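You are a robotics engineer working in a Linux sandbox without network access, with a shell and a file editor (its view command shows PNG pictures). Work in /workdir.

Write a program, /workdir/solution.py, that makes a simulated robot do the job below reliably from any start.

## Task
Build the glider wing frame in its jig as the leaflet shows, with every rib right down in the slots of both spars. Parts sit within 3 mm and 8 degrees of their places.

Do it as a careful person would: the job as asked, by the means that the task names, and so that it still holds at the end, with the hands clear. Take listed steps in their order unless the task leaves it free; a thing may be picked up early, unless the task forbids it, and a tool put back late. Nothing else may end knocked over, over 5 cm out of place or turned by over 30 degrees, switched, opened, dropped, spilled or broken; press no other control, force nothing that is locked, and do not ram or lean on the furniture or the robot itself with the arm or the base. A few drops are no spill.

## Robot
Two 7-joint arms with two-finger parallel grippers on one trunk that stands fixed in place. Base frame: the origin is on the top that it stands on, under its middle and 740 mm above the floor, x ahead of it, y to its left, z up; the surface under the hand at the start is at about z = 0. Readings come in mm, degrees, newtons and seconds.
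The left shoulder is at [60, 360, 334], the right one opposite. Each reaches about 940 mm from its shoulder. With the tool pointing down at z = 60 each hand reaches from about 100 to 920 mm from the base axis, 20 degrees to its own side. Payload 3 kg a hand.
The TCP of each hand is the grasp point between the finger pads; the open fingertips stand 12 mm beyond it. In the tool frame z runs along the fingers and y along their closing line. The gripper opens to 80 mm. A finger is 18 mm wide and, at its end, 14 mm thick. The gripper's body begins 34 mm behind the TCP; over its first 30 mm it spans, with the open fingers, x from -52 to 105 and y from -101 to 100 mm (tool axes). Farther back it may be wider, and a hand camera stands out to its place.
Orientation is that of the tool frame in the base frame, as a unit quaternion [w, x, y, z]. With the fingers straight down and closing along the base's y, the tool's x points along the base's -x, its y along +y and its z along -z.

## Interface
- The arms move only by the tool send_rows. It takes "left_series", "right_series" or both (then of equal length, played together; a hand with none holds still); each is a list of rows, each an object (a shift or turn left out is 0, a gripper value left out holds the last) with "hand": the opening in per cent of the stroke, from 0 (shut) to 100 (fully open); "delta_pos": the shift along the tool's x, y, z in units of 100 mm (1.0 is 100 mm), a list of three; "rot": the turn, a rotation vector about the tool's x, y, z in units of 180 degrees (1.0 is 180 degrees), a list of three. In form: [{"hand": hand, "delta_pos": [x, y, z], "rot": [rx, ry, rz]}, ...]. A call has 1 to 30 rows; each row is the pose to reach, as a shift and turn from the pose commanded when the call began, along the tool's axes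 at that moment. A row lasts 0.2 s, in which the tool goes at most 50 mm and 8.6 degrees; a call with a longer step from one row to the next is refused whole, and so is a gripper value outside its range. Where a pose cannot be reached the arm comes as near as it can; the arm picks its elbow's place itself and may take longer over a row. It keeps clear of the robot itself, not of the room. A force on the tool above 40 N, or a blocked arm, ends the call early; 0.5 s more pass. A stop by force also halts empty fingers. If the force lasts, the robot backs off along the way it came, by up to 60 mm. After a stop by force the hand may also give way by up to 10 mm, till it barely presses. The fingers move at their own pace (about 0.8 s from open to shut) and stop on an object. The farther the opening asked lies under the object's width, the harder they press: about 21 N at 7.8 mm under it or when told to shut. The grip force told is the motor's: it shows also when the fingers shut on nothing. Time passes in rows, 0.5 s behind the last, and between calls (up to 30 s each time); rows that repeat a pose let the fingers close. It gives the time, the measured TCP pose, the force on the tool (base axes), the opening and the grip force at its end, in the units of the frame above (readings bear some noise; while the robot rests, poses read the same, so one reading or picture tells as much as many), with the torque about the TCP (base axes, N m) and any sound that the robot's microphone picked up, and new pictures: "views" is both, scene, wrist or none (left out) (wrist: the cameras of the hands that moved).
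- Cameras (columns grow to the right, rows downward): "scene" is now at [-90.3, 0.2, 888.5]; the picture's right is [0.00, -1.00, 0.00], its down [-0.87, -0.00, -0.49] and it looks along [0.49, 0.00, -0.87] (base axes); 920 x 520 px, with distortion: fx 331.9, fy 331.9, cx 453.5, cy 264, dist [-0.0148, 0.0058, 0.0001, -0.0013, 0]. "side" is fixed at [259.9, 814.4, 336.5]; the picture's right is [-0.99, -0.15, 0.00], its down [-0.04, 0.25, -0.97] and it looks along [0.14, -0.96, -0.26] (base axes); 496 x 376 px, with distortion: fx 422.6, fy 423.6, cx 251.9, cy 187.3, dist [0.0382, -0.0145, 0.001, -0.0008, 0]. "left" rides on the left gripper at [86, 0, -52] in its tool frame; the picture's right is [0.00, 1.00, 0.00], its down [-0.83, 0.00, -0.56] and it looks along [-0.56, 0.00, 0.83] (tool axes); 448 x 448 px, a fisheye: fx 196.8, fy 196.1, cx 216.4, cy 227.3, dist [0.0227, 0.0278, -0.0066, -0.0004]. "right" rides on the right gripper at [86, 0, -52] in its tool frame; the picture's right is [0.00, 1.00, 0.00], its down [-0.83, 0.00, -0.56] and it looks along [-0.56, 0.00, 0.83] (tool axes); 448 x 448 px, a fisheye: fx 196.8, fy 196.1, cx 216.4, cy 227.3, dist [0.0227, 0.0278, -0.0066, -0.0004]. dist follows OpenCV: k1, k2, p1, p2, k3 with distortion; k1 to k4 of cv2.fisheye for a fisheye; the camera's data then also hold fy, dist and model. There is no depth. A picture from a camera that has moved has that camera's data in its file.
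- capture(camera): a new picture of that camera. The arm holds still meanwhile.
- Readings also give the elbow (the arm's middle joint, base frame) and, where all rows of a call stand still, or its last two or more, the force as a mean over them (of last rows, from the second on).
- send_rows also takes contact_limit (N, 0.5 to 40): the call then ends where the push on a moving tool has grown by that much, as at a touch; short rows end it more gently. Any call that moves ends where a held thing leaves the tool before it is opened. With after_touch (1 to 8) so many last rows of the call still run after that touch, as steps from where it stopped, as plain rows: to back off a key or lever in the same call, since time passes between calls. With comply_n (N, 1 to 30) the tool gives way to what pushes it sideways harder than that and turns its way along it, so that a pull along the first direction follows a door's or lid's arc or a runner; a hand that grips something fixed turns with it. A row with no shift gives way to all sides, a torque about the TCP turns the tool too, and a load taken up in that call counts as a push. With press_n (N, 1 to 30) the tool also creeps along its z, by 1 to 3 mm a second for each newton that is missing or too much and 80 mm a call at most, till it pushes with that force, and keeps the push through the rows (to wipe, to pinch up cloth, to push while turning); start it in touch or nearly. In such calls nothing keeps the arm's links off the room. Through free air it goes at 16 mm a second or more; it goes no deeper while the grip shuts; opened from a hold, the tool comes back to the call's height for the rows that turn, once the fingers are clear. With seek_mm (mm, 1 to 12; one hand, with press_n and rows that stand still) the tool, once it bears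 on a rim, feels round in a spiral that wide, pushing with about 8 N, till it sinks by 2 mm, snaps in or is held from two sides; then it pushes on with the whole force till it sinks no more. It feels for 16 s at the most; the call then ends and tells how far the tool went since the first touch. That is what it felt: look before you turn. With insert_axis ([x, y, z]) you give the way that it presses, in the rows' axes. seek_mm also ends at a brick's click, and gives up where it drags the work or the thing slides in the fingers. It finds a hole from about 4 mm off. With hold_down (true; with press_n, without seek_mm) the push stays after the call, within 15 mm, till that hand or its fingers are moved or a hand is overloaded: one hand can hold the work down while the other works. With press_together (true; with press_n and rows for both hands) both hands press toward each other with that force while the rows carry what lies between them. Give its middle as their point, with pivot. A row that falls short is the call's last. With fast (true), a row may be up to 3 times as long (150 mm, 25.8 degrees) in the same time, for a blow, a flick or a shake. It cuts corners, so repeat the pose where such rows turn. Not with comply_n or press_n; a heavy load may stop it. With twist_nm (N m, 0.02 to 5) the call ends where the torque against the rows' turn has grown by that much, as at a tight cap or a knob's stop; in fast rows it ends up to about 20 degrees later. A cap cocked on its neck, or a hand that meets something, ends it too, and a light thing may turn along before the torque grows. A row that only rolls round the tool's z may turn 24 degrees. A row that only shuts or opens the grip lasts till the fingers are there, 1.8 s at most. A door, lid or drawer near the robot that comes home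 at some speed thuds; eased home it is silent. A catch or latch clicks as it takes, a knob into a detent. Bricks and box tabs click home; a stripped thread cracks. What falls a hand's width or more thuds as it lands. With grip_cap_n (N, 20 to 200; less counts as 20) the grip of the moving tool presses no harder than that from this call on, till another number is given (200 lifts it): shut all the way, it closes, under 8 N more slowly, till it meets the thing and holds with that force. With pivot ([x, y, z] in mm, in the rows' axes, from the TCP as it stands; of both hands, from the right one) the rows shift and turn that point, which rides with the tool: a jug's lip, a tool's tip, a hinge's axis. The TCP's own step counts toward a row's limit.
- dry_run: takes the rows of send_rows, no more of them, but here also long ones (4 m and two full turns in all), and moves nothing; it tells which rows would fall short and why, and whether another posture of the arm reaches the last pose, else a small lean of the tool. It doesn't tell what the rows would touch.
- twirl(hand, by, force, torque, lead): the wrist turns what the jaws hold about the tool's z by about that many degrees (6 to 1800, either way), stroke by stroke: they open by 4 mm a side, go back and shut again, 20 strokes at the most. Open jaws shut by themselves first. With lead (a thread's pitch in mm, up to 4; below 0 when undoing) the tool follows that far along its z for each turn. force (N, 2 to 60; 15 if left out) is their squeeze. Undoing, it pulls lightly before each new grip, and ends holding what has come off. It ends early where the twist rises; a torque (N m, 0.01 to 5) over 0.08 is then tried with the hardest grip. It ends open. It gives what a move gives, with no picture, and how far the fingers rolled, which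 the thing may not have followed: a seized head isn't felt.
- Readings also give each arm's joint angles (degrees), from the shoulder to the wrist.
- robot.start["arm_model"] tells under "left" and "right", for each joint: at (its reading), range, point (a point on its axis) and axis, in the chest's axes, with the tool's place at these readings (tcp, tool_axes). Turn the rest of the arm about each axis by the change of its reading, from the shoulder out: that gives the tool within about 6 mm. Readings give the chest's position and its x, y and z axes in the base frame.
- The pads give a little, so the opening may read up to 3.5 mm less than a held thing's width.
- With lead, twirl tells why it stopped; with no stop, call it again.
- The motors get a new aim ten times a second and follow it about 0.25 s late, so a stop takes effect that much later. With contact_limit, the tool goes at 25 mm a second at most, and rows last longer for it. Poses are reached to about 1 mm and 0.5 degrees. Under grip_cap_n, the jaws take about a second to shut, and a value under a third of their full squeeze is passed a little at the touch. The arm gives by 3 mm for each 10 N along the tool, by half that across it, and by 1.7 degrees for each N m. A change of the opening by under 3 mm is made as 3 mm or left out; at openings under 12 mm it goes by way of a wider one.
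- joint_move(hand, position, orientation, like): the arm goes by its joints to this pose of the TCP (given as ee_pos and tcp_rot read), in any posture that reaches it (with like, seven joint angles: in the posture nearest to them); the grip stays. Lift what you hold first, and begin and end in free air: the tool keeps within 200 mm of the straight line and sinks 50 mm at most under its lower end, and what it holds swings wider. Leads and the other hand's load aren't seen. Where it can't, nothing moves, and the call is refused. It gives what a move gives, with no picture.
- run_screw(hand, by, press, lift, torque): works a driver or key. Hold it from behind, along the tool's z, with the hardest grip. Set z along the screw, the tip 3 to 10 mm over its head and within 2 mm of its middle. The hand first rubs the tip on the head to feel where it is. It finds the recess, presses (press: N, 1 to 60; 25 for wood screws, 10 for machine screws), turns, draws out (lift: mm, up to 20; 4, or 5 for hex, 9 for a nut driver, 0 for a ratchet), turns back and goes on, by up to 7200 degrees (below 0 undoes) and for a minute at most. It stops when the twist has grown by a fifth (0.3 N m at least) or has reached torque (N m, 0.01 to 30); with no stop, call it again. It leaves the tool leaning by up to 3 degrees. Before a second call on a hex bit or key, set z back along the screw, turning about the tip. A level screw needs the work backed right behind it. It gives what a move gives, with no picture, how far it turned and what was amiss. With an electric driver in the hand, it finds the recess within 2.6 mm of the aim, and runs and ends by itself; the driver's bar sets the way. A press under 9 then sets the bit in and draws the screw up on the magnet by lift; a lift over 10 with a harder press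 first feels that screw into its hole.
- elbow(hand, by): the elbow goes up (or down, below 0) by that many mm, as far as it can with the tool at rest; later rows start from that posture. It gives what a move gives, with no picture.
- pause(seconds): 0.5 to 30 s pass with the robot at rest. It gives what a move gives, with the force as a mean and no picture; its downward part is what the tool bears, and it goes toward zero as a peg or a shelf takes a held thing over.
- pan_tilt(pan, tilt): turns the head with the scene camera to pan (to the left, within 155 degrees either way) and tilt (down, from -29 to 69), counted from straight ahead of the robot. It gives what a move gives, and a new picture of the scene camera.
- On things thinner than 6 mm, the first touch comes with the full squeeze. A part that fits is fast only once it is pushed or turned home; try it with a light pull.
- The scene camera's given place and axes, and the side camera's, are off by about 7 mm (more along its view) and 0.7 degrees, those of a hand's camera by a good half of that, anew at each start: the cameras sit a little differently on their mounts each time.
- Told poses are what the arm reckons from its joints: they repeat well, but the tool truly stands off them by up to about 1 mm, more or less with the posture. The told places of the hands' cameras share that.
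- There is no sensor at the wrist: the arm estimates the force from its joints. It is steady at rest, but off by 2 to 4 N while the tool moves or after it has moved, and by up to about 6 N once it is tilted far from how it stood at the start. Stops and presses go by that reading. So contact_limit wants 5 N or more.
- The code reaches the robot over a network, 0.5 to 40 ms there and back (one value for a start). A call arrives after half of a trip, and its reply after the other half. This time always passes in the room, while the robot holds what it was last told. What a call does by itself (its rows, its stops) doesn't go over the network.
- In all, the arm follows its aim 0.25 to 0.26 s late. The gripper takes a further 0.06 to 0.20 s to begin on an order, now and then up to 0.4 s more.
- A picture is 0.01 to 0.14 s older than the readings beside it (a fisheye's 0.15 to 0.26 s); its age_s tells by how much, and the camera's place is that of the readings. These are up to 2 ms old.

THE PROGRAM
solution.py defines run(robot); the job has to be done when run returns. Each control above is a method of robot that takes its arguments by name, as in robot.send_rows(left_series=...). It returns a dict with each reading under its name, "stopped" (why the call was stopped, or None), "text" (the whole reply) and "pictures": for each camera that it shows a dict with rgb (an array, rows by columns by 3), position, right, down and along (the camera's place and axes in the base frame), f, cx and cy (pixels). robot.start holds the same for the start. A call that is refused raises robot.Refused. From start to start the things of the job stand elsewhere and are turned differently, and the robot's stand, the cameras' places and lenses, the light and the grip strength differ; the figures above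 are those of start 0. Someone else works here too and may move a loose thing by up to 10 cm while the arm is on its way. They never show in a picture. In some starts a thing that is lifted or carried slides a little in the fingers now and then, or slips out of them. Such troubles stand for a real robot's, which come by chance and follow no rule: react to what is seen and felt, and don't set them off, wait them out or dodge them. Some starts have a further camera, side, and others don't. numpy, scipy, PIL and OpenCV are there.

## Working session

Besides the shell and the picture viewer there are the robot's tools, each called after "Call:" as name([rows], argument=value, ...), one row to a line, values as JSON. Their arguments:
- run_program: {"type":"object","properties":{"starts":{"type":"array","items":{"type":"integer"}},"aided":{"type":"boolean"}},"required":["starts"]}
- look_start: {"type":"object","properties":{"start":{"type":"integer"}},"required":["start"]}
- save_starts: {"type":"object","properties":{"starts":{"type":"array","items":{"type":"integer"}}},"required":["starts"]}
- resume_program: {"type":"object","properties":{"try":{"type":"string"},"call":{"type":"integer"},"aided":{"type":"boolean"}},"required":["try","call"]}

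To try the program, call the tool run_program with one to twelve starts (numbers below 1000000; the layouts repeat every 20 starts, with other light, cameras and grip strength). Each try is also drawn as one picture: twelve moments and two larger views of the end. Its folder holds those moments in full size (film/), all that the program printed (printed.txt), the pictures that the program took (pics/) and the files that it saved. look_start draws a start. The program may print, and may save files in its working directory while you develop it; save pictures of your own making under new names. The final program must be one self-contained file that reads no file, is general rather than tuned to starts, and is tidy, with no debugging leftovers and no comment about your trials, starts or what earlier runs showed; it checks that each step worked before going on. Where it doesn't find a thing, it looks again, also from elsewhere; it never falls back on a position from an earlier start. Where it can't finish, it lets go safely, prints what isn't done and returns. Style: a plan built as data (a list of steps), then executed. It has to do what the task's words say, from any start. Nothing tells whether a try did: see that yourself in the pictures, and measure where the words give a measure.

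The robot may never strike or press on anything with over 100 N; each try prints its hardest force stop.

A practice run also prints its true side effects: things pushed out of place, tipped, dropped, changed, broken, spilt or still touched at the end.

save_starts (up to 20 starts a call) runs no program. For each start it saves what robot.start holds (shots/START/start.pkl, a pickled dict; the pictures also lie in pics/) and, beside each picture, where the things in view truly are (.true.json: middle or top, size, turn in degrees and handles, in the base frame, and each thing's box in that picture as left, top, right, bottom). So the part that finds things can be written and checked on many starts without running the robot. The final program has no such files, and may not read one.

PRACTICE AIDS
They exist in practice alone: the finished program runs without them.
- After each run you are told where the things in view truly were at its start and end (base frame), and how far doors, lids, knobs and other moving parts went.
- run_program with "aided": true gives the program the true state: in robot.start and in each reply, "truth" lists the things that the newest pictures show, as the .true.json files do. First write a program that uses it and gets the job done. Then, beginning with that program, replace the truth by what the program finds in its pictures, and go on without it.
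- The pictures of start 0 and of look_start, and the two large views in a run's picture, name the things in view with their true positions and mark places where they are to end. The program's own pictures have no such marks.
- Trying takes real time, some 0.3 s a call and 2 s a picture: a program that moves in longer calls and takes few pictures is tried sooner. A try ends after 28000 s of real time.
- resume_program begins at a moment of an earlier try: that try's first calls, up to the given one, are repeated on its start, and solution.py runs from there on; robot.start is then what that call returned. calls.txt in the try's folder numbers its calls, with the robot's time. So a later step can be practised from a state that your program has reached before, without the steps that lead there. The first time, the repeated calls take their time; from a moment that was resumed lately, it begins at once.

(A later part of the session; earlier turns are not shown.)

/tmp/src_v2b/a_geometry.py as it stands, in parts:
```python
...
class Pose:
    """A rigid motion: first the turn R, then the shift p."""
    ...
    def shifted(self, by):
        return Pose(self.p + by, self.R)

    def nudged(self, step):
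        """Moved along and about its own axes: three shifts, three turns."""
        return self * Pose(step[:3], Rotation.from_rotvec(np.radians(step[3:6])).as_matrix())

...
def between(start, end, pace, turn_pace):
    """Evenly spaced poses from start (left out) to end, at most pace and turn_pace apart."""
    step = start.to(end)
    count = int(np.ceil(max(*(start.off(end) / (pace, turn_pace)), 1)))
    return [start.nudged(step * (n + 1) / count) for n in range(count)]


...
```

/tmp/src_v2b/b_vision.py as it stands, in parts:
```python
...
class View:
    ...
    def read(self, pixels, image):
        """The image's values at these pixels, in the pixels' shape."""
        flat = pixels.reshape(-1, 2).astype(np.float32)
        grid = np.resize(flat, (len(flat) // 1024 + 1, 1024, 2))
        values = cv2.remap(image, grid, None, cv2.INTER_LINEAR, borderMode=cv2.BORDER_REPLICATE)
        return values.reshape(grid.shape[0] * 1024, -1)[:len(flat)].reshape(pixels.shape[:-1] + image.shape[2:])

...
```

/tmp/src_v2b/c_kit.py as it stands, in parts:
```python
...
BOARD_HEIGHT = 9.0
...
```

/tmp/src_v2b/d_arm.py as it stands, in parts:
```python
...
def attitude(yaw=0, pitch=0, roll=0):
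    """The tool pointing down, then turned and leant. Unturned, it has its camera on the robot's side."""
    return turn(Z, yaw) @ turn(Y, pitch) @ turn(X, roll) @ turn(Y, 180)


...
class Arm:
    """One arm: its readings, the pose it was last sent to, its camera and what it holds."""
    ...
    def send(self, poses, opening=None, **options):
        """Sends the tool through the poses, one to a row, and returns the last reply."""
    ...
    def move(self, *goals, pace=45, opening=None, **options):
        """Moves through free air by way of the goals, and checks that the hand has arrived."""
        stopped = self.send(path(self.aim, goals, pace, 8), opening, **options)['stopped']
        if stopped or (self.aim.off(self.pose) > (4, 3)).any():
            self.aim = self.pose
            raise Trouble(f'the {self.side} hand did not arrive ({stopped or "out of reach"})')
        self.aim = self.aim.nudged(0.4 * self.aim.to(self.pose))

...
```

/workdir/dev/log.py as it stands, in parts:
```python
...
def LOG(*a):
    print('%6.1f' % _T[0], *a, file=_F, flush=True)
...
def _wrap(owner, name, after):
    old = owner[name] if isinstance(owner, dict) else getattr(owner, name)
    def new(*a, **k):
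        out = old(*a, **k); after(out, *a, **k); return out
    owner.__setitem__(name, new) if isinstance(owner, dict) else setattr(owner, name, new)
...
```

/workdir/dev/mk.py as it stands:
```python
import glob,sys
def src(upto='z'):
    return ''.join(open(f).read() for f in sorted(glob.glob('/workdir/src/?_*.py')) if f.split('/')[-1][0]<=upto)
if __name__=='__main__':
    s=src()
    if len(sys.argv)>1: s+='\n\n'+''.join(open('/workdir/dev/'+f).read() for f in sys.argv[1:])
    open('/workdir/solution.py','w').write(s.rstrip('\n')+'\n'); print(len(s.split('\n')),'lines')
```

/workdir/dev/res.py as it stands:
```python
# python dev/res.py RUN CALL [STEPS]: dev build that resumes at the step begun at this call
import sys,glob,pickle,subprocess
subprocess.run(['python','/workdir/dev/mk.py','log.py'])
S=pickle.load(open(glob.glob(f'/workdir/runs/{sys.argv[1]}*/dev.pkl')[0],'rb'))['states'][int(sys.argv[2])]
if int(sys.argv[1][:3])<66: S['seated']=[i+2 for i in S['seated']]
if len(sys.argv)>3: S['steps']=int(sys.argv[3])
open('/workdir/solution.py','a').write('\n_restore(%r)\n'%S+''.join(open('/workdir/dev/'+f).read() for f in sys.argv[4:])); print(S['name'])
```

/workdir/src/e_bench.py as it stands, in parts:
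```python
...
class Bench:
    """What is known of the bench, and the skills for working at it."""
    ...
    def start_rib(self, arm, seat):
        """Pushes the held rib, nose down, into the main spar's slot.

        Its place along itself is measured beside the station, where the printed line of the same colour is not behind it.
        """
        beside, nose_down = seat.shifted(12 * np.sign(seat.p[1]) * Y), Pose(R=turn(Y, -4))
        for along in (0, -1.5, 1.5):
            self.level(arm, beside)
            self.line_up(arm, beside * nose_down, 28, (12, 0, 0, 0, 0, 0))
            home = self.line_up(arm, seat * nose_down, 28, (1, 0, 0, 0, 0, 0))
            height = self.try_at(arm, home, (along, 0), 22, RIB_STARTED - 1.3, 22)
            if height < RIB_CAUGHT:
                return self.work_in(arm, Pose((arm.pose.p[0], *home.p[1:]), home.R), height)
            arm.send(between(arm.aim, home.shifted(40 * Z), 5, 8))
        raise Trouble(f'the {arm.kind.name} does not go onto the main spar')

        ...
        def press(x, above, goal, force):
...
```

```bash
cd /workdir; cat > dev/o_first.py <<'E'

ATTEMPTS = 1
def _first(b, kind, seat):
    arm = min(b.arms, key=lambda a: np.linalg.norm(a.pose.p - (b.jig * seat).p))
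    for a in b.arms: a.aim = a.pose
    outline = kind.shape.points[:, ::2]
    def spot(x):
        under = outline[np.abs(outline[:, 0] - x) < 9]
        tips = b.jig * seat * Pose((x, 5.5, (under[:, 1] + np.tan(np.radians(10)) * (under[:, 0] - x)).max()), attitude(0, 10))
        return tips.nudged((0, 0, -12, 0, 0, 0))
    def tell(tag, r):
        T = [t for t in r.get('truth') or [] if t['centre'][0] < 330 and ('spar' in t['name'] or ('rib' in t['name'] and abs(t['centre'][1] - (b.jig * seat).p[1]) < 20))]
        LOG(tag, [(t['name'][:4], t['centre'], t['tilt']) for t in T])
    tell('look', arm.send([arm.aim] * 2, views='wrist'))
    for x, above, goal, force in SEQ:
        home = spot(x)
        over = Pose((*home.p[:2], BOARD_HEIGHT + outline[:, 1].max() + 12 + 13 + 8), home.R)
        arm.move(over, pace=25, opening=0)
        arm.send(between(arm.aim, home.shifted((above + 2) * Z), 4, 8), contact_limit=12)
        arm.press(home, goal, force)
        arm.move(over, pace=10)
        tell('after %d' % x, arm.send([arm.aim] * 2, views='wrist'))
Bench.slot_in = _first
E
echo "SEQ = [(3, 7, -3, 20), (62, 11, -3, 20), (-5, 3, -3, 20)]" > dev/o_seq.py
python dev/res.py 086_start24 498 1 o_first.py o_seq.py
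```

```text
1863 lines
left white rib into both spars
```

Call:
resume_program(try="086_start24", call=539, aided=true)

```text
start 24: the program ran to its end; ended at 771 s after 38 calls; force stops 0; side effects: none; picture: runs/087_start24/film.png
truly, at the start (base frame, mm): main spar middle [521.0, -55.0, 20.0], turned -90.0 degrees; rear spar middle [485.0, -55.0, 17.0], turned -90.0 degrees; wing rib middle [367.0, 290.0, 22.0], turned -90.0 degrees; wing rib middle [375.0, 245.0, 24.0], turned -90.0 degrees; wing rib middle [371.0, 200.0, 23.0], turned -90.0 degrees; wing rib middle [371.0, -310.0, 23.0], turned -90.0 degrees; wing rib middle [367.0, -355.0, 22.0], turned -90.0 degrees; wing rib middle [375.0, -400.0, 24.0], turned -90.0 degrees; carbon tube middle [449.0, -55.0, 14.0], turned -90.0 degrees; servo saddle middle [674.0, -320.0, 20.0], turned 94.0 degrees; leaflet middle [645.0, -64.0, 133.0], turned -88.0 degrees; film carton middle [500.0, -530.0, 30.0], turned -180.0 degrees; balsa carton middle [500.0, 420.0, 30.0], turned 0.0 degrees
truly, at the end (base frame, mm): main spar middle [255.0, -55.0, 19.0], turned -90.0 degrees; rear spar middle [317.0, -55.0, 16.0], turned -90.0 degrees; wing rib middle [367.0, 290.0, 22.0], turned -90.0 degrees; wing rib middle [295.0, -85.0, 26.0], turned -90.0 degrees; wing rib middle [291.0, -145.0, 24.0], turned -90.0 degrees; wing rib middle [291.0, 35.0, 24.0], turned -90.0 degrees; wing rib middle [367.0, -355.0, 22.0], turned -90.0 degrees; wing rib middle [295.0, -25.0, 26.0], turned -90.0 degrees; carbon tube middle [449.0, -55.0, 14.0], turned -90.0 degrees; servo saddle middle [674.0, -320.0, 20.0], turned 94.0 degrees; balsa carton middle [500.0, 420.0, 30.0], turned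 0.0 degrees; leaflet middle [645.0, -64.0, 133.0], turned -88.0 degrees; clip-in motor middle [524.0, 666.0, 35.0], turned -90.0 degrees
The wing frame is built.
```

```bash
cd /workdir; d=$(ls -d runs/* | tail -1); grep -vE "refine|lines|stock|grasp|leaflet " $d/log.txt | cut -c1-200
```

```text
   0.0 STEP left white rib into both spars call 0 cpu 1
 724.2 look [('main', [256.0, -56.0, 19.0], 6), ('rear', [317.0, -55.0, 16.0], 0), ('wing', [291.0, 34.0, 31.0], 4)]
 738.8     press 260,40 -> -0.4 | 6.2/2 5.9/8 5.6/15 3.6/11 3.2/18 0.2/14 -0.4/18 -0.4/21 1.1/0 | xy [1.03 0.59]
 740.6 after 3 [('main', [255.0, -55.0, 19.0], 2), ('rear', [317.0, -55.0, 16.0], 0), ('wing', [291.0, 35.0, 24.0], 0)]
 755.3     press 319,40 -> 0.2 | 10.7/-0 6.9/-1 4.0/-1 1.3/-1 0.4/4 0.3/11 0.2/18 0.2/20 2.3/-2 | xy [-0.26  0.46]
 757.4 after 62 [('main', [255.0, -55.0, 19.0], 2), ('rear', [317.0, -55.0, 16.0], 0), ('wing', [291.0, 35.0, 24.0], 0)]
 769.1     press 252,40 -> -0.0 | 2.5/-1 0.2/2 0.1/10 0.1/18 0.1/19 -0.0/22 1.6/-1 | xy [0.43 0.27]
 771.0 after -5 [('main', [255.0, -55.0, 19.0], 2), ('rear', [317.0, -55.0, 16.0], 0), ('wing', [291.0, 35.0, 24.0], 0)]
 771.0 END cpu 1
```

```bash
cd /workdir; python dev/res.py 080_start44 336 1 o_first.py o_seq.py
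```

```text
1863 lines
left white rib into both spars
```

Call:
resume_program(try="080_start44", call=380, aided=true)

```text
start 44: the program ran to its end; ended at 557 s after 31 calls; force stops 0; side effects: none; picture: runs/088_start44/film.png
truly, at the start (base frame, mm): main spar middle [521.0, -55.0, 20.0], turned -90.0 degrees; rear spar middle [485.0, -55.0, 17.0], turned -90.0 degrees; wing rib middle [367.0, 290.0, 22.0], turned -90.0 degrees; wing rib middle [375.0, 245.0, 24.0], turned -90.0 degrees; wing rib middle [371.0, 200.0, 23.0], turned -90.0 degrees; wing rib middle [371.0, -310.0, 23.0], turned -90.0 degrees; wing rib middle [367.0, -355.0, 22.0], turned -90.0 degrees; wing rib middle [375.0, -400.0, 24.0], turned -90.0 degrees; carbon tube middle [449.0, -55.0, 14.0], turned -90.0 degrees; servo saddle middle [674.0, -320.0, 20.0], turned 94.0 degrees; leaflet middle [645.0, -64.0, 133.0], turned -88.0 degrees; balsa carton middle [500.0, 420.0, 30.0], turned 0.0 degrees
truly, at the end (base frame, mm): main spar middle [256.0, -55.0, 19.0], turned -90.0 degrees; rear spar middle [317.0, -55.0, 16.0], turned -90.0 degrees; wing rib middle [367.0, 290.0, 22.0], turned -90.0 degrees; wing rib middle [295.0, -85.0, 28.0], turned -90.0 degrees; wing rib middle [291.0, -145.0, 24.0], turned -90.0 degrees; wing rib middle [291.0, 35.0, 29.0], turned -90.0 degrees; wing rib middle [367.0, -355.0, 22.0], turned -90.0 degrees; wing rib middle [295.0, -25.0, 26.0], turned -90.0 degrees; carbon tube middle [449.0, -55.0, 14.0], turned -90.0 degrees; balsa carton middle [500.0, 420.0, 30.0], turned 0.0 degrees; leaflet middle [645.0, -64.0, 133.0], turned -88.0 degrees; clip-in motor middle [524.0, 666.0, 35.0], turned -90.0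 degrees
The wing frame is built.
```

```bash
cd /workdir; d=$(ls -d runs/* | tail -1); grep -vE "refine|lines|stock|grasp|leaflet " $d/log.txt | cut -c1-200; python dev/res.py 086_start24 300 1 o_first.py o_seq.py
```

```text
   0.0 STEP left white rib into both spars call 0 cpu 1
 519.8 look [('main', [255.0, -55.0, 19.0], 4), ('rear', [317.0, -55.0, 16.0], 0), ('wing', [290.0, 34.0, 32.0], 6)]
 528.8     press 260,40 -> 5.8 | 6.4/2 5.9/10 5.9/15 5.8/20 7.2/-0 | xy [0.64 0.23]
 530.6 after 3 [('main', [256.0, -55.0, 19.0], 5), ('rear', [317.0, -55.0, 16.0], 0), ('wing', [290.0, 34.0, 32.0], 5)]
 541.2    !! moved main spar [255.0, -55.0, 19.0] -90.0 -> [256.0, -56.0, 19.0] -90.0 10
 545.4     press 319,40 -> 2.3 | 10.8/2 10.1/6 8.4/9 7.3/13 4.9/14 2.5/12 2.3/20 2.3/22 4.7/-1 | xy [2.14 0.02]
 546.5    !! moved wing rib [295.0, -86.0, 25.0] -90.0 -> [295.0, -85.0, 28.0] -90.0 1
 547.4 after 62 [('main', [256.0, -55.0, 19.0], 7), ('rear', [317.0, -55.0, 16.0], 0), ('wing', [291.0, 34.0, 29.0], 1)]
 555.2     press 252,40 -> 4.0 | 4.4/7 4.2/12 4.0/20 5.7/-0 | xy [0.14 0.32]
 557.0 after -5 [('main', [256.0, -55.0, 19.0], 6), ('rear', [317.0, -55.0, 16.0], 0), ('wing', [291.0, 35.0, 29.0], 2)]
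 557.0 END cpu 1
1863 lines
right white rib into both spars
```

Call:
resume_program(try="086_start24", call=343, aided=true)

```text
start 24: the program ran to its end; ended at 505 s after 35 calls; force stops 0; side effects: none; picture: runs/089_start24/film.png
truly, at the start (base frame, mm): main spar middle [521.0, -55.0, 20.0], turned -90.0 degrees; rear spar middle [485.0, -55.0, 17.0], turned -90.0 degrees; wing rib middle [367.0, 290.0, 22.0], turned -90.0 degrees; wing rib middle [375.0, 245.0, 24.0], turned -90.0 degrees; wing rib middle [371.0, 200.0, 23.0], turned -90.0 degrees; wing rib middle [371.0, -310.0, 23.0], turned -90.0 degrees; wing rib middle [367.0, -355.0, 22.0], turned -90.0 degrees; wing rib middle [375.0, -400.0, 24.0], turned -90.0 degrees; carbon tube middle [449.0, -55.0, 14.0], turned -90.0 degrees; servo saddle middle [674.0, -320.0, 20.0], turned 94.0 degrees; leaflet middle [645.0, -64.0, 133.0], turned -88.0 degrees; film carton middle [500.0, -530.0, 30.0], turned -180.0 degrees; balsa carton middle [500.0, 420.0, 30.0], turned 0.0 degrees
truly, at the end (base frame, mm): main spar middle [256.0, -55.0, 19.0], turned -90.0 degrees; rear spar middle [317.0, -55.0, 16.0], turned -90.0 degrees; wing rib middle [367.0, 290.0, 22.0], turned -90.0 degrees; wing rib middle [295.0, -85.0, 26.0], turned -90.0 degrees; wing rib middle [291.0, -144.0, 28.0], turned -90.0 degrees; wing rib middle [371.0, -310.0, 23.0], turned -90.0 degrees; wing rib middle [367.0, -355.0, 22.0], turned -90.0 degrees; wing rib middle [295.0, -25.0, 26.0], turned -90.0 degrees; carbon tube middle [449.0, -55.0, 14.0], turned -90.0 degrees; servo saddle middle [674.0, -320.0, 20.0], turned 94.0 degrees; film carton middle [500.0, -530.0, 30.0],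 turned -180.0 degrees; leaflet middle [645.0, -64.0, 133.0], turned -88.0 degrees
The wing frame is built.
```

```bash
cd /workdir; d=$(ls -d runs/* | tail -1); grep -vE "refine|lines|stock|grasp|leaflet " $d/log.txt | cut -c1-200; python dev/res.py 086_start44 413 1 o_first.py o_seq.py
```

```text
   0.0 STEP right white rib into both spars call 0 cpu 1
 462.3 look [('main', [256.0, -54.0, 19.0], 4), ('rear', [317.0, -55.0, 16.0], 0), ('wing', [291.0, -144.0, 30.0], 4)]
 474.0     press 260,-140 -> 3.6 | 6.9/1 4.8/6 4.3/10 4.1/17 3.6/18 3.6/20 6.2/3 | xy [ 0.64 -0.2 ]
 475.9 after 3 [('main', [256.0, -55.0, 19.0], 5), ('rear', [317.0, -55.0, 16.0], 0), ('wing', [291.0, -144.0, 29.0], 3)]
 490.7     press 319,-140 -> 2.0 | 11.6/0 7.8/-0 5.8/2 4.0/6 2.5/8 2.1/14 2.0/19 2.0/21 3.8/2 | xy [ 1.64 -0.13]
 492.8 after 62 [('main', [256.0, -55.0, 19.0], 7), ('rear', [317.0, -55.0, 16.0], 0), ('wing', [291.0, -144.0, 28.0], 1)]
 503.5     press 252,-140 -> 3.0 | 3.8/1 3.5/7 3.2/15 3.1/16 3.0/21 5.3/-1 | xy [ 0.64 -0.43]
 505.4 after -5 [('main', [256.0, -55.0, 19.0], 6), ('rear', [317.0, -55.0, 16.0], 0), ('wing', [291.0, -144.0, 28.0], 1)]
 505.4 END cpu 1
1863 lines
left white rib into both spars
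```

Call:
resume_program(try="086_start44", call=456, aided=true)

```text
start 44: the program ran to its end; ended at 661 s after 34 calls; force stops 0; side effects: none; picture: runs/090_start44/film.png
truly, at the start (base frame, mm): main spar middle [521.0, -55.0, 20.0], turned -90.0 degrees; rear spar middle [485.0, -55.0, 17.0], turned -90.0 degrees; wing rib middle [367.0, 290.0, 22.0], turned -90.0 degrees; wing rib middle [375.0, 245.0, 24.0], turned -90.0 degrees; wing rib middle [371.0, 200.0, 23.0], turned -90.0 degrees; wing rib middle [371.0, -310.0, 23.0], turned -90.0 degrees; wing rib middle [367.0, -355.0, 22.0], turned -90.0 degrees; wing rib middle [375.0, -400.0, 24.0], turned -90.0 degrees; carbon tube middle [449.0, -55.0, 14.0], turned -90.0 degrees; servo saddle middle [674.0, -320.0, 20.0], turned 94.0 degrees; leaflet middle [645.0, -64.0, 133.0], turned -88.0 degrees; balsa carton middle [500.0, 420.0, 30.0], turned 0.0 degrees
truly, at the end (base frame, mm): main spar middle [255.0, -55.0, 19.0], turned -90.0 degrees; rear spar middle [317.0, -55.0, 16.0], turned -90.0 degrees; wing rib middle [367.0, 290.0, 22.0], turned -90.0 degrees; wing rib middle [295.0, -85.0, 25.0], turned -90.0 degrees; wing rib middle [291.0, -145.0, 24.0], turned -90.0 degrees; wing rib middle [291.0, 35.0, 24.0], turned -90.0 degrees; wing rib middle [367.0, -355.0, 22.0], turned -90.0 degrees; wing rib middle [295.0, -25.0, 25.0], turned -90.0 degrees; carbon tube middle [449.0, -55.0, 14.0], turned -90.0 degrees; balsa carton middle [500.0, 420.0, 30.0], turned 0.0 degrees; leaflet middle [645.0, -64.0, 133.0], turned -88.0 degrees; clip-in motor middle [524.0, 666.0, 35.0], turned -90.0 degrees
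The wing frame is built.
```

```bash
cd /workdir; d=$(ls -d runs/* | tail -1); grep -vE "refine|lines|stock|grasp|leaflet " $d/log.txt | cut -c1-200; python dev/res.py 080_start48 344 1 o_first.py o_seq.py
```

```text
   0.0 STEP left white rib into both spars call 0 cpu 1
 620.1 look [('main', [255.0, -55.0, 19.0], 4), ('rear', [317.0, -55.0, 16.0], 0), ('wing', [290.0, 35.0, 30.0], 4)]
 631.7     press 260,40 -> 2.9 | 5.9/1 4.7/5 4.3/12 3.1/17 3.0/19 2.9/22 4.3/-1 | xy [1.11 0.06]
 633.6 after 3 [('main', [255.0, -55.0, 19.0], 5), ('rear', [317.0, -55.0, 16.0], 0), ('wing', [291.0, 35.0, 28.0], 2)]
 646.8     press 319,40 -> 1.6 | 10.2/-2 7.2/-1 5.4/2 4.6/8 1.9/7 1.7/15 1.6/20 3.4/-0 | xy [1.21 0.14]
 648.9 after 62 [('main', [256.0, -55.0, 19.0], 6), ('rear', [317.0, -55.0, 16.0], 0), ('wing', [291.0, 35.0, 27.0], 1)]
 659.3     press 252,40 -> -0.1 | 3.3/6 1.1/7 1.0/14 -0.1/17 -0.1/20 1.7/-0 | xy [-0.39  0.15]
 661.1 after -5 [('main', [255.0, -55.0, 19.0], 3), ('rear', [317.0, -55.0, 16.0], 0), ('wing', [291.0, 35.0, 24.0], 0)]
 661.1 END cpu 1
1863 lines
left white rib into both spars
```

Call:
resume_program(try="080_start48", call=385, aided=true)

```text
start 48: the program ran to its end; ended at 570 s after 35 calls; force stops 0; side effects: none; picture: runs/091_start48/film.png
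truly, at the start (base frame, mm): main spar middle [521.0, -105.0, 20.0], turned -90.0 degrees; rear spar middle [485.0, -105.0, 17.0], turned -90.0 degrees; wing rib middle [367.0, 240.0, 22.0], turned -90.0 degrees; wing rib middle [375.0, 195.0, 24.0], turned -90.0 degrees; wing rib middle [371.0, 150.0, 23.0], turned -90.0 degrees; wing rib middle [371.0, -360.0, 23.0], turned -90.0 degrees; wing rib middle [367.0, -405.0, 22.0], turned -90.0 degrees; wing rib middle [375.0, -450.0, 24.0], turned -90.0 degrees; carbon tube middle [449.0, -105.0, 14.0], turned -90.0 degrees; servo saddle middle [624.0, -374.0, 20.0], turned -41.0 degrees; balsa carton middle [500.0, 370.0, 30.0], turned 0.0 degrees; leaflet middle [637.0, -94.0, 133.0], turned -91.0 degrees; film carton middle [500.0, -580.0, 30.0], turned -180.0 degrees
truly, at the end (base frame, mm): main spar middle [255.0, -105.0, 19.0], turned -90.0 degrees; rear spar middle [317.0, -105.0, 16.0], turned -90.0 degrees; wing rib middle [367.0, 240.0, 22.0], turned -90.0 degrees; wing rib middle [295.0, -136.0, 25.0], turned -90.0 degrees; wing rib middle [291.0, -196.0, 24.0], turned -90.0 degrees; wing rib middle [291.0, -16.0, 24.0], turned -90.0 degrees; wing rib middle [367.0, -405.0, 22.0], turned -90.0 degrees; wing rib middle [295.0, -76.0, 25.0], turned -90.0 degrees; carbon tube middle [449.0, -105.0, 14.0], turned -90.0 degrees; balsa carton middle [500.0, 370.0, 30.0], turned 0.0 degrees; leaflet middle [637.0, -94.0, 133.0], turned -91.0 degrees; clip-in motor middle [524.0, 616.0, 35.0], turned -90.0 degrees
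The wing frame is built.
```

```bash
cd /workdir; d=$(ls -d runs/* | tail -1); grep -vE "refine|lines|stock|grasp|leaflet " $d/log.txt | cut -c1-200
```

```text
   0.0 STEP left white rib into both spars call 0 cpu 1
 528.2 look [('main', [255.0, -105.0, 19.0], 3), ('rear', [317.0, -105.0, 16.0], 0), ('wing', [290.0, -15.0, 33.0], 6)]
 539.8     press 260,-10 -> -0.4 | 6.3/2 5.2/5 2.5/8 0.6/9 -0.3/16 -0.4/21 0.9/-1 | xy [0.85 0.13]
 541.6 after 3 [('main', [255.0, -105.0, 19.0], 2), ('rear', [317.0, -105.0, 16.0], 0), ('wing', [291.0, -15.0, 24.0], 0)]
 556.1     press 319,-10 -> -0.1 | 9.8/-0 6.8/-2 3.7/-1 0.6/-2 0.1/4 -0.0/12 -0.0/18 -0.1/21 2.0/-4 | xy [ 0.35 -0.17]
 558.1 after 62 [('main', [255.0, -105.0, 19.0], 2), ('rear', [317.0, -105.0, 16.0], 0), ('wing', [291.0, -16.0, 24.0], 0)]
 568.5     press 252,-10 -> -0.4 | 1.6/0 -0.2/2 -0.3/10 -0.4/18 -0.4/20 1.0/-1 | xy [0.45 0.18]
 570.3 after -5 [('main', [255.0, -105.0, 19.0], 2), ('rear', [317.0, -105.0, 16.0], 0), ('wing', [291.0, -16.0, 24.0], 0)]
 570.3 END cpu 1
```

```bash
cd /workdir; sed -n 1,94p dev/log.py | cut -c1-220; ls runs/086_start24; sed -n 535,540p runs/086_start24/trace.txt | cut -c1-400
```

```text
# ---- dev logging (not part of the final program)
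import pickle, time, traceback
np.set_printoptions(suppress=True, precision=2, linewidth=220)
_F = None; _ev = []; _T = [0.0]
def LOG(*a):
    print('%6.1f' % _T[0], *a, file=_F, flush=True)
def _p(pose): return '%s%s' % (pose.p.round(1), np.degrees(Rotation.from_matrix(pose.R).as_euler('xyz')).round(1))
class Spy:
    def __init__(s, robot):
        s.r, s.start, s.Refused, s.known, s.n, s.trace = robot, robot.start, robot.Refused, [], 0, None; s.see(robot.start)
    def see(s, r):
        from scipy.optimize import linear_sum_assignment as lsa
        T = [t for t in (r.get('truth') or []) if any(w in t['name'] for w in ('spar', 'rib', 'tube', 'saddle', 'leaflet', 'carton'))]
        pairs = {}
        if T and s.known:
            C = np.array([[np.linalg.norm(np.array(t['centre']) - k['centre']) + (1e5 if k['name'] != t['name'] else 0) + 20 * abs(max(k['size']) - max(t['size'])) for k in s.known] for t in T])
            pairs = {i: j for i, j in zip(*lsa(C)) if C[i, j] < 1e4}
        for i, t in enumerate(T):
            if i not in pairs: s.known.append(dict(t)); continue
            k = s.known[pairs[i]]; c = np.array(t['centre'])
            if np.linalg.norm(c - k['centre']) > 2.5 or abs(t['tilt'] - k['tilt']) > 5:
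                near = min(np.linalg.norm(c - r[h + '_ee_pos']) for h in ('left', 'right')) if 'left_ee_pos' in r else 0
                if near > 60 or t['tilt'] > 30: LOG('   !! moved', t['name'], k['centre'], k['yaw'], '->', t['centre'], t['yaw'], t['tilt'])
                k.update(t)
    def __getattr__(s, name):
        def f(**kw):
            r = getattr(s.r, name)(**kw); s.n += 1; _T[0] = r.get('t', _T[0]); s.see(r)
            extra = [l for l in r['text'].split('\n') if any(w in l for w in ('leant', 'short', 'sound', 'thud', 'heard', 'left the', 'slid', 'slip', 'click')) and 'truth' not in l]
            if extra or r['stopped']: LOG('   ## call', s.n, r['stopped'], extra)
            for h in ('left', 'right'):
                if h + '_series' in kw or kw.get('hand') == h: print(s.n, h, r['t'], r[h + '_ee_pos'], r[h + '_tcp_rot'], 'elbow', r[h + '_elbow'], r[h + '_joint angles'], r[h + '_force'], r[h + '_finger_gap'], file=_G)
            if getattr(s, 'trace', None) is not None: s.trace.append(r)
            return r
        return f
def _wrap(owner, name, after):
    old = owner[name] if isinstance(owner, dict) else getattr(owner, name)
    def new(*a, **k):
        out = old(*a, **k); after(out, *a, **k); return out
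    owner.__setitem__(name, new) if isinstance(owner, dict) else setattr(owner, name, new)
_views = []
def _keep(v):
    if not any(v is w for w in _views): _views.append(v)
    return [i for i, w in enumerate(_views) if w is v][0]
def _kname(shape): return next((k.name for k in KINDS if shape is k.shape), 'frame')
def _refined(out, shape, pose, views, others, freedom, *a):
    LOG('    refine', _kname(shape), 'v', [_keep(v) for v in views], _p(out[0]), 'step', pose.to(out[0]), 'share %.2f' % out[1])
    _ev.append((_kname(shape), [_keep(v) for v in views], (pose.p, pose.R), (out[0].p, out[0].R), [(_kname(s), p.p, p.R) for s, p in others if _kname(s) != 'frame']))
_wrap(globals(), 'refine', _refined)
_wrap(globals(), 'fit_lines', lambda out, lines, pose, views, *a: LOG('    lines v', [_keep(v) for v in views], _p(out[0]), 'step', pose.to(out[0]), 'share %.2f' % out[1]))
_wrap(Bench, 'plan_grasp', lambda g, *a, **k: LOG('    grasp', g and (_p(g.tool * Pose(R=turn(Y, 180))), g.opening)))
_wrap(Bench, 'take', lambda o, b, arm, kind, g, **k: LOG('  took', kind.name, 'gap', arm.gap, 'slip', g.held.to(arm.held), 'call', b.robot.n))
_wrap(Bench, 'check', lambda o, b, arm, kind, seat: LOG('  check', kind.name, 'off %.1f' % o))
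_wrap(Bench, 'level', lambda o, b, arm, seat: LOG('  level', _p(arm.held.inv() * Pose(R=turn(Y, 180)))))
def _G_(g): return '%s open %.0f w %.1f held %s' % (_p(g.tool * Pose(R=turn(Y, 180))), g.opening, g.width, _p(g.held.inv() * Pose(R=turn(Y, 180))))
def _true(b, kind, pose):
    T = [t for t in b.robot.known if kind.name.split()[-1] in t['name']]
    t = T and min(T, key=lambda t: np.linalg.norm(np.array(t['centre']) - pose(kind.middle)))
    return t and (t['centre'], t['yaw'], t['tilt'])
_wrap(globals(), 'make_out', lambda o, kind, views, *a: LOG('    make_out v', [_keep(v) for v in views], [(round(float(s), 2), p(kind.middle).round().tolist(), round(np.degrees(np.arccos(p.R[2, 2].clip(-1, 1))))) for p, 
_mo = []; _B = []
_wrap(globals(), 'make_out', lambda o, kind, views, guesses, *a: _mo.append(dict(kind=kind.name, views=[_keep(v) for v in views], guesses=[_pp(g) for g in guesses],
    state=_state(_B[-1], ''), truth=_true(_B[-1], kind, o[0][0]), found=_pp(o[0][0]))))
_wrap(Bench, 'locate', lambda p, b, kind, near, *a: LOG('  LOCATE', kind.name, 'near', near(kind.middle).round(), p and (p(kind.middle).round(1), _p(p), 'true', _true(b, kind, p)), 'call', b.robot.n))
_wrap(Bench, 'improvise', lambda c, b, kind, pose, *a: LOG('    improvise', pose(kind.middle).round(), c and (c[0].side, _G_(c[1]))))
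_wrap(Bench, 'hand_over', lambda a, b, g: LOG('  HANDED to', a.side, 'gap', a.gap, 'call', b.robot.n))
_wrap(Bench, 'put_aside', lambda o, b, arm, *a: LOG('  ASIDE', _p(arm.pose * arm.held), 'call', b.robot.n))
_wrap(Bench, 'drag', lambda o, b, kind, pose, *a: LOG('  DRAGGED to', b.loose[kind][0](kind.middle).round(), _p(b.tried[-1] * Pose(R=turn(Y, 180))), 'call', b.robot.n))
_wrap(Bench, 'line_up', lambda home, b, arm, *a: LOG('  home', _p(home * Pose(R=turn(Y, 180))), 'gap', arm.gap, 'call', b.robot.n))
_wrap(Bench, 'take_stock', lambda o, b, *a: [LOG('  stock', k.name, [(*p.p[:2].round().tolist(), round(p.yaw)) for p in b.loose[k][:4]]) for k in KINDS if b.missing(k)])
_wrap(Bench, 'find_leaflet', lambda o, b: LOG('  leaflet', _p(b.leaflet)))
_wrap(Arm, 'correct', lambda o, arm, sh: LOG('  bias', arm.bias, 'mount', _p(arm.mount)))
_press = Arm.press; _presses = []
def _press2(arm, home, goal, force):
    arm.robot.trace = tr = []; f0 = arm.push; rows = []; send = arm.send
    def spy(poses, *a, **k):
        r = send(poses, *a, **k); rows.append((arm.pose.p, poses[-1].p, r[arm.side + '_force'])); return r
    arm.send = spy
    try: h = _press(arm, home, goal, force)
    finally: arm.robot.trace = None; del arm.send
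    _presses.append((arm.side, arm.kind and arm.kind.name, home.p, np.array(rows)))
    P = [np.array(r[arm.side + '_ee_pos']) + arm.bias - home.p for r in tr]
    LOG('    press %.0f,%.0f -> %.1f |' % (home.p[0], home.p[1], h), ' '.join('%.1f/%.0f' % (p[2], r[arm.side + '_force'][2] - f0) for p, r in zip(P, tr)), '| xy', P[-2][:2] if len(P) > 1 else '')
    return h
Arm.press = _press2
_init = Trouble.__init__
def _tr(self, text): LOG('TROUBLE', text); _init(self, text)
Trouble.__init__ = _tr
_states = {}
_pp = lambda p: p and (p.p.tolist(), p.R.tolist())
def _state(b, name):
    seats = [a.get('seat') for _, _, a in PLAN]
    return dict(name=name, jig=_pp(b.jig), leaflet=_pp(b.leaflet), head_error=_pp(b.head_error), loose=[[_pp(p) for p in b.loose[k]] for k in KINDS],
        seated=[[i for i, s in enumerate(seats) if s is seat][0] for _, seat in b.seated], astray=b.astray, origin=_pp(b.origin), tried=[_pp(p) for p in b.tried], last=b.last_arm.side,
        arms=[dict(bias=a.bias.tolist(), mount=_pp(a.mount), aim=_pp(a.aim)) for a in (b.left, b.right)])
calls.txt
dev.pkl
film
film.png
log.txt
pics
printed.txt
solution.py
trace.txt
541 right 725.7 [318.6, 40.5, 56.2] [-0.088, 0.002, 0.996, 0.0] elbow [174.1, -203.8, 598.0] [52.4, 21.6, 3.6, 136.7, 15.0, 28.2, 42.4] [1.5, 1.1, -0.4] 0.0
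542 right 727.0 [319.2, 40.5, 52.8] [-0.088, 0.002, 0.996, 0.0] elbow [174.9, -201.9, 596.1] [52.3, 22.2, 3.6, 136.5, 15.1, 27.8, 42.2] [-0.2, 0.6, -1.0] 0.0
543 right 728.4 [319.4, 40.6, 51.1] [-0.086, 0.002, 0.996, 0.001] elbow [176.1, -201.0, 595.2] [52.3, 22.5, 3.7, 136.5, 15.1, 27.4, 42.2] [2.2, 1.2, 1.0] 0.0
544 right 729.7 [319.8, 40.5, 49.6] [-0.086, 0.002, 0.996, 0.001] elbow [176.9, -200.0, 593.9] [52.3, 22.7, 3.7, 136.4, 15.1, 27.3, 42.2] [2.7, 0.5, 3.7] 0.0
545 right 731.0 [320.5, 40.6, 48.1] [-0.086, 0.002, 0.996, 0.001] elbow [177.9, -198.9, 593.0] [52.2, 23.0, 3.7, 136.3, 15.1, 27.0, 42.1] [5.9, 0.4, 6.8] 0.0
546 right 732.4 [321.3, 40.9, 45.9] [-0.086, 0.002, 0.996, 0.001] elbow [179.1, -198.1, 591.0] [52.1, 23.4, 3.7, 136.1, 15.2, 26.8, 42.0] [7.4, 0.0, 9.4] 0.0
```

```bash
cd /workdir; python - <<'E'
p='dev/log.py'
s=open(p).read()
s=s.replace("r = getattr(s.r, name)(**kw); s.n += 1;","r = getattr(s.r, name)(**kw); s.last = r; s.n += 1;")
s=s.replace("_press = Arm.press;","""def _rel(o, b, arm, seat, away):
    T = b.robot.last.get('truth') or []; at = (b.jig * seat).p
    LOG('  released', arm.side, b.seated[-1][0].name, [(t['name'][:4], t['centre'], t['tilt']) for t in T if t['centre'][0] < 330 and ('main' in t['name'] or ('rib' in t['name'] and abs(t['centre'][1] - at[1]) < 20))])
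_wrap(Bench, 'release', _rel)
_press = Arm.press;""")
open(p,'w').write(s)
p='src/e_bench.py'
s=open(p).read()
s=s.replace("""        for along in (0, -1.5, 1.5):
            self.level""","""        for along in (-0.5, -2, 1):
            self.level""")
open(p,'w').write(s)
E
sed -n 574,606p src/e_bench.py; python dev/mk.py log.py
```

```text
    def start_rib(self, arm, seat):
        """Pushes the held rib, nose down, into the main spar's slot.

        Its place along itself is measured beside the station, where the printed line of the same colour is not behind it.
        """
        beside, nose_down = seat.shifted(12 * np.sign(seat.p[1]) * Y), Pose(R=turn(Y, -4))
        for along in (-0.5, -2, 1):
            self.level(arm, beside)
            self.line_up(arm, beside * nose_down, 28, (12, 0, 0, 0, 0, 0))
            home = self.line_up(arm, seat * nose_down, 28, (1, 0, 0, 0, 0, 0))
            height = self.try_at(arm, home, (along, 0), 22, RIB_STARTED - 1.3, 22)
            if height < RIB_CAUGHT:
                return self.work_in(arm, Pose((arm.pose.p[0], *home.p[1:]), home.R), height)
            arm.send(between(arm.aim, home.shifted(40 * Z), 5, 8))
        raise Trouble(f'the {arm.kind.name} does not go onto the main spar')

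    def work_in(self, arm, home, height):
        """Works a held rib that has caught on the main spar to and fro, along the spar and along itself, till it sinks in."""
        def slid():
            return ((arm.pose.p - home.p) @ self.jig.R)[:2]

        before = np.inf
        for goal in arm.sign * np.array(RIB_SEARCH):
            way, pull, lag = unit(goal), 1.3, 0
            while height > RIB_STARTED and way @ slid() < way @ goal and lag < (6.5 if height < RIB_HALFWAY else 0.5):
                sinking, force = height < before - 0.7, 22 if height < RIB_HALFWAY else 30
                pull += 0 if sinking else 1.2
                before, height = height, self.try_at(arm, home, slid() if sinking else way * pull, height, RIB_STARTED - 1.3, force)
                lag = 0 if sinking else pull - way @ slid()

    def regrip(self, arm, kind, seat, height):
        """Grips a rib that is still caught this high on the main spar, and works it in once more."""
1867 lines
```

Call:
run_program(starts=[44,48,24,25,37,32], aided=true)

```text
start 44: the program ran to its end; ended at 1102 s after 811 calls; force stops 0; side effects: none; picture: runs/092_start44/film.png
truly, at the start (base frame, mm): main spar middle [521.0, -55.0, 20.0], turned -90.0 degrees; rear spar middle [485.0, -55.0, 17.0], turned -90.0 degrees; wing rib middle [367.0, 290.0, 22.0], turned -90.0 degrees; wing rib middle [375.0, 245.0, 24.0], turned -90.0 degrees; wing rib middle [371.0, 200.0, 23.0], turned -90.0 degrees; wing rib middle [371.0, -310.0, 23.0], turned -90.0 degrees; wing rib middle [367.0, -355.0, 22.0], turned -90.0 degrees; wing rib middle [375.0, -400.0, 24.0], turned -90.0 degrees; carbon tube middle [449.0, -55.0, 14.0], turned -90.0 degrees; servo saddle middle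 [674.0, -320.0, 20.0], turned 94.0 degrees; leaflet middle [645.0, -64.0, 133.0], turned -88.0 degrees; balsa carton middle [500.0, 420.0, 30.0], turned 0.0 degrees
truly, at the end (base frame, mm): main spar middle [255.0, -55.0, 19.0], turned -90.0 degrees; rear spar middle [317.0, -55.0, 16.0], turned -90.0 degrees; wing rib middle [287.0, -205.0, 23.0], turned -90.0 degrees; wing rib middle [295.0, -85.0, 25.0], turned -90.0 degrees; wing rib middle [291.0, -145.0, 24.0], turned -90.0 degrees; wing rib middle [291.0, 35.0, 24.0], turned -90.0 degrees; wing rib middle [287.0, 95.0, 23.0], turned -90.0 degrees; wing rib middle [295.0, -25.0, 25.0], turned -90.0 degrees; carbon tube middle [278.0, -55.0, 32.0], turned -90.0 degrees; servo saddle middle [318.0, -55.0, 29.0], turned 90.0 degrees; film carton middle [500.0, -530.0, 30.0], turned -180.0 degrees; balsa carton middle [500.0, 420.0, 30.0], turned 0.0 degrees; leaflet middle [645.0, -64.0, 133.0], turned -88.0 degrees; clip-in motor middle [524.0, 666.0, 35.0], turned -90.0 degrees
right orange rib into both spars: the orange rib has slipped out of the fingers
The wing frame is built.

start 48: the program ran to its end; ended at 1108 s after 847 calls; force stops 2, the hardest at 40 N; side effects: none; picture: runs/092_start48/film.png
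truly, at the start (base frame, mm): main spar middle [521.0, -105.0, 20.0], turned -90.0 degrees; rear spar middle [485.0, -105.0, 17.0], turned -90.0 degrees; wing rib middle [367.0, 240.0, 22.0], turned -90.0 degrees; wing rib middle [375.0, 195.0, 24.0], turned -90.0 degrees; wing rib middle [371.0, 150.0, 23.0], turned -90.0 degrees; wing rib middle [371.0, -360.0, 23.0], turned -90.0 degrees; wing rib middle [367.0, -405.0, 22.0], turned -90.0 degrees; wing rib middle [375.0, -450.0, 24.0], turned -90.0 degrees; carbon tube middle [449.0, -105.0, 14.0], turned -90.0 degrees; servo saddle middle [624.0, -374.0, 20.0], turned -41.0 degrees; balsa carton middle [500.0, 370.0, 30.0], turned 0.0 degrees; leaflet middle [637.0, -94.0, 133.0], turned -91.0 degrees; film carton middle [500.0, -580.0, 30.0], turned -180.0 degrees
truly, at the end (base frame, mm): main spar middle [255.0, -105.0, 19.0], turned -90.0 degrees; rear spar middle [317.0, -105.0, 16.0], turned -90.0 degrees; wing rib middle [287.0, -255.0, 23.0], turned -90.0 degrees; wing rib middle [295.0, -135.0, 25.0], turned -90.0 degrees; wing rib middle [291.0, -195.0, 24.0], turned -90.0 degrees; wing rib middle [291.0, -16.0, 24.0], turned -90.0 degrees; wing rib middle [287.0, 44.0, 23.0], turned -90.0 degrees; wing rib middle [295.0, -75.0, 25.0], turned -90.0 degrees; carbon tube middle [277.0, -106.0, 32.0], turned -90.0 degrees; servo saddle middle [318.0, -105.0, 29.0], turned -90.0 degrees; film carton middle [500.0, -580.0, 30.0], turned -180.0 degrees; balsa carton middle [500.0, 370.0, 30.0], turned 0.0 degrees; leaflet middle [637.0, -94.0, 133.0], turned -91.0 degrees; clip-in motor middle [524.0, 616.0, 35.0], turned -90.0 degrees
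The wing frame is built.

start 24: the program ran to its end; ended at 1188 s after 893 calls; force stops 1, the hardest at 71 N; side effects: none; picture: runs/092_start24/film.png
truly, at the start (base frame, mm): main spar middle [521.0, -55.0, 20.0], turned -90.0 degrees; rear spar middle [485.0, -55.0, 17.0], turned -90.0 degrees; wing rib middle [367.0, 290.0, 22.0], turned -90.0 degrees; wing rib middle [375.0, 245.0, 24.0], turned -90.0 degrees; wing rib middle [371.0, 200.0, 23.0], turned -90.0 degrees; wing rib middle [371.0, -310.0, 23.0], turned -90.0 degrees; wing rib middle [367.0, -355.0, 22.0], turned -90.0 degrees; wing rib middle [375.0, -400.0, 24.0], turned -90.0 degrees; carbon tube middle [449.0, -55.0, 14.0], turned -90.0 degrees; servo saddle middle [674.0, -320.0, 20.0], turned 94.0 degrees; leaflet middle [645.0, -64.0, 133.0], turned -88.0 degrees; film carton middle [500.0, -530.0, 30.0], turned -180.0 degrees; balsa carton middle [500.0, 420.0, 30.0], turned 0.0 degrees
truly, at the end (base frame, mm): main spar middle [255.0, -55.0, 19.0], turned -90.0 degrees; rear spar middle [317.0, -56.0, 16.0], turned -90.0 degrees; wing rib middle [287.0, -205.0, 23.0], turned -90.0 degrees; wing rib middle [295.0, -86.0, 25.0], turned -90.0 degrees; wing rib middle [291.0, -145.0, 24.0], turned -90.0 degrees; wing rib middle [291.0, 35.0, 24.0], turned -90.0 degrees; wing rib middle [287.0, 95.0, 23.0], turned -90.0 degrees; wing rib middle [295.0, -25.0, 25.0], turned -90.0 degrees; carbon tube middle [277.0, -55.0, 32.0], turned -90.0 degrees; servo saddle middle [317.0, -57.0, 29.0], turned 89.0 degrees; film carton middle [500.0, -530.0, 30.0], turned -180.0 degrees; balsa carton middle [500.0, 420.0, 30.0], turned 0.0 degrees; leaflet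 middle [645.0, -64.0, 133.0], turned -88.0 degrees; clip-in motor middle [524.0, 666.0, 35.0], turned -90.0 degrees
The wing frame is built.

start 25: the program ran to its end; ended at 1182 s after 873 calls; force stops 2, the hardest at 40 N; side effects: none; picture: runs/092_start25/film.png
truly, at the start (base frame, mm): main spar middle [521.0, -55.0, 20.0], turned -90.0 degrees; rear spar middle [485.0, -55.0, 17.0], turned -90.0 degrees; wing rib middle [367.0, 290.0, 22.0], turned -90.0 degrees; wing rib middle [375.0, 245.0, 24.0], turned -90.0 degrees; wing rib middle [371.0, 200.0, 23.0], turned -90.0 degrees; wing rib middle [371.0, -310.0, 23.0], turned -90.0 degrees; wing rib middle [367.0, -355.0, 22.0], turned -90.0 degrees; wing rib middle [375.0, -400.0, 24.0], turned -90.0 degrees; carbon tube middle [449.0, -55.0, 14.0], turned -90.0 degrees; servo saddle middle [674.0, -343.0, 20.0], turned -62.0 degrees; leaflet middle [642.0, -67.0, 133.0], turned -89.0 degrees; balsa carton middle [500.0, 420.0, 30.0], turned 0.0 degrees; film carton middle [500.0, -530.0, 30.0], turned -180.0 degrees
truly, at the end (base frame, mm): main spar middle [255.0, -55.0, 19.0], turned -90.0 degrees; rear spar middle [317.0, -55.0, 16.0], turned -90.0 degrees; wing rib middle [287.0, -205.0, 23.0], turned -90.0 degrees; wing rib middle [295.0, -85.0, 25.0], turned -90.0 degrees; wing rib middle [291.0, -145.0, 24.0], turned -90.0 degrees; wing rib middle [291.0, 35.0, 24.0], turned -90.0 degrees; wing rib middle [287.0, 95.0, 23.0], turned -90.0 degrees; wing rib middle [295.0, -25.0, 25.0], turned -90.0 degrees; carbon tube middle [277.0, -55.0, 32.0], turned -90.0 degrees; servo saddle middle [318.0, -55.0, 29.0], turned -90.0 degrees; film carton middle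 [500.0, -530.0, 30.0], turned -180.0 degrees; balsa carton middle [500.0, 420.0, 30.0], turned 0.0 degrees; leaflet middle [642.0, -67.0, 133.0], turned -89.0 degrees; clip-in motor middle [524.0, 666.0, 35.0], turned -90.0 degrees
left white rib into both spars: the white rib stands 3.0 mm high at the main spar and 1.0 mm at the rear one
servo saddle astride the rear spar: the right hand did not arrive (stopped in row 3 (right hand): the arm was blocked (forearm on something outside); the commanded pose is now the measured one)
servo saddle astride the rear spar: the right hand did not arrive (stopped in row 1 (right hand): the arm was blocked (forearm on something outside); the commanded pose is now the measured one)
servo saddle astride the rear spar: the right hand did not arrive (stopped in row 2 (right hand): the arm was blocked (forearm on something outside); the commanded pose is now the measured one)
The wing frame is built.

start 37: the program ran to its end; ended at 1154 s after 860 calls; force stops 3, the hardest at 50 N; side effects: none; picture: runs/092_start37/film.png
truly, at the start (base frame, mm): main spar middle [521.0, -55.0, 20.0], turned -90.0 degrees; rear spar middle [485.0, -55.0, 17.0], turned -90.0 degrees; wing rib middle [367.0, 290.0, 22.0], turned -90.0 degrees; wing rib middle [375.0, 245.0, 24.0], turned -90.0 degrees; wing rib middle [371.0, 200.0, 23.0], turned -90.0 degrees; wing rib middle [371.0, -310.0, 23.0], turned -90.0 degrees; wing rib middle [367.0, -355.0, 22.0], turned -90.0 degrees; wing rib middle [375.0, -400.0, 24.0], turned -90.0 degrees; carbon tube middle [449.0, -55.0, 14.0], turned -90.0 degrees; servo saddle middle [569.0, -339.0, 20.0], turned -18.0 degrees; balsa carton middle [500.0, 420.0, 30.0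], turned 0.0 degrees; leaflet middle [651.0, -70.0, 133.0], turned -91.0 degrees; film carton middle [500.0, -530.0, 30.0], turned -180.0 degrees
truly, at the end (base frame, mm): main spar middle [255.0, -55.0, 19.0], turned -90.0 degrees; rear spar middle [317.0, -55.0, 16.0], turned -90.0 degrees; wing rib middle [287.0, -205.0, 23.0], turned -90.0 degrees; wing rib middle [295.0, -85.0, 25.0], turned -90.0 degrees; wing rib middle [291.0, -145.0, 24.0], turned -90.0 degrees; wing rib middle [291.0, 35.0, 24.0], turned -90.0 degrees; wing rib middle [287.0, 95.0, 23.0], turned -90.0 degrees; wing rib middle [295.0, -25.0, 25.0], turned -90.0 degrees; carbon tube middle [277.0, -56.0, 32.0], turned -90.0 degrees; servo saddle middle [317.0, -56.0, 29.0], turned 90.0 degrees; film carton middle [500.0, -530.0, 30.0], turned -180.0 degrees; balsa carton middle [500.0, 420.0, 30.0], turned 0.0 degrees; leaflet middle [651.0, -70.0, 133.0], turned -91.0 degrees; clip-in motor middle [524.0, 666.0, 35.0], turned -90.0 degrees
left white rib into both spars: the white rib has slipped out of the fingers
left white rib into both spars: the right hand did not arrive (stopped in row 1 (right hand): the held thing left the tool; the commanded pose is now the measured one)
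The wing frame is built.

start 32: the program ran to its end; ended at 1070 s after 793 calls; force stops 0; side effects: none; picture: runs/092_start32/film.png
truly, at the start (base frame, mm): main spar middle [521.0, -55.0, 20.0], turned -90.0 degrees; rear spar middle [485.0, -55.0, 17.0], turned -90.0 degrees; wing rib middle [367.0, 290.0, 22.0], turned -90.0 degrees; wing rib middle [375.0, 245.0, 24.0], turned -90.0 degrees; wing rib middle [371.0, 200.0, 23.0], turned -90.0 degrees; wing rib middle [371.0, -310.0, 23.0], turned -90.0 degrees; wing rib middle [367.0, -355.0, 22.0], turned -90.0 degrees; wing rib middle [375.0, -400.0, 24.0], turned -90.0 degrees; carbon tube middle [432.0, -41.0, 10.0], turned -91.0 degrees; servo saddle middle [617.0, -382.0, 20.0], turned 124.0 degrees; leaflet middle [642.0, -68.0, 133.0], turned -90.0 degrees; balsa carton middle [500.0, 420.0, 30.0], turned 0.0 degrees; film carton middle [500.0, -530.0, 30.0], turned -180.0 degrees
truly, at the end (base frame, mm): main spar middle [255.0, -54.0, 19.0], turned -90.0 degrees; rear spar middle [317.0, -55.0, 16.0], turned -90.0 degrees; wing rib middle [287.0, -205.0, 23.0], turned -90.0 degrees; wing rib middle [295.0, -85.0, 25.0], turned -90.0 degrees; wing rib middle [291.0, -144.0, 24.0], turned -90.0 degrees; wing rib middle [291.0, 36.0, 24.0], turned -90.0 degrees; wing rib middle [287.0, 96.0, 23.0], turned -90.0 degrees; wing rib middle [295.0, -25.0, 25.0], turned -90.0 degrees; carbon tube middle [277.0, -55.0, 32.0], turned -90.0 degrees; servo saddle middle [318.0, -55.0, 29.0], turned -90.0 degrees; film carton middle [500.0, -530.0, 30.0], turned -180.0 degrees; balsa carton middle [500.0, 420.0, 30.0], turned 0.0 degrees; leaflet middle [642.0, -68.0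, 133.0], turned -90.0 degrees; clip-in motor middle [524.0, 666.0, 35.0], turned -90.0 degrees
The wing frame is built.
```

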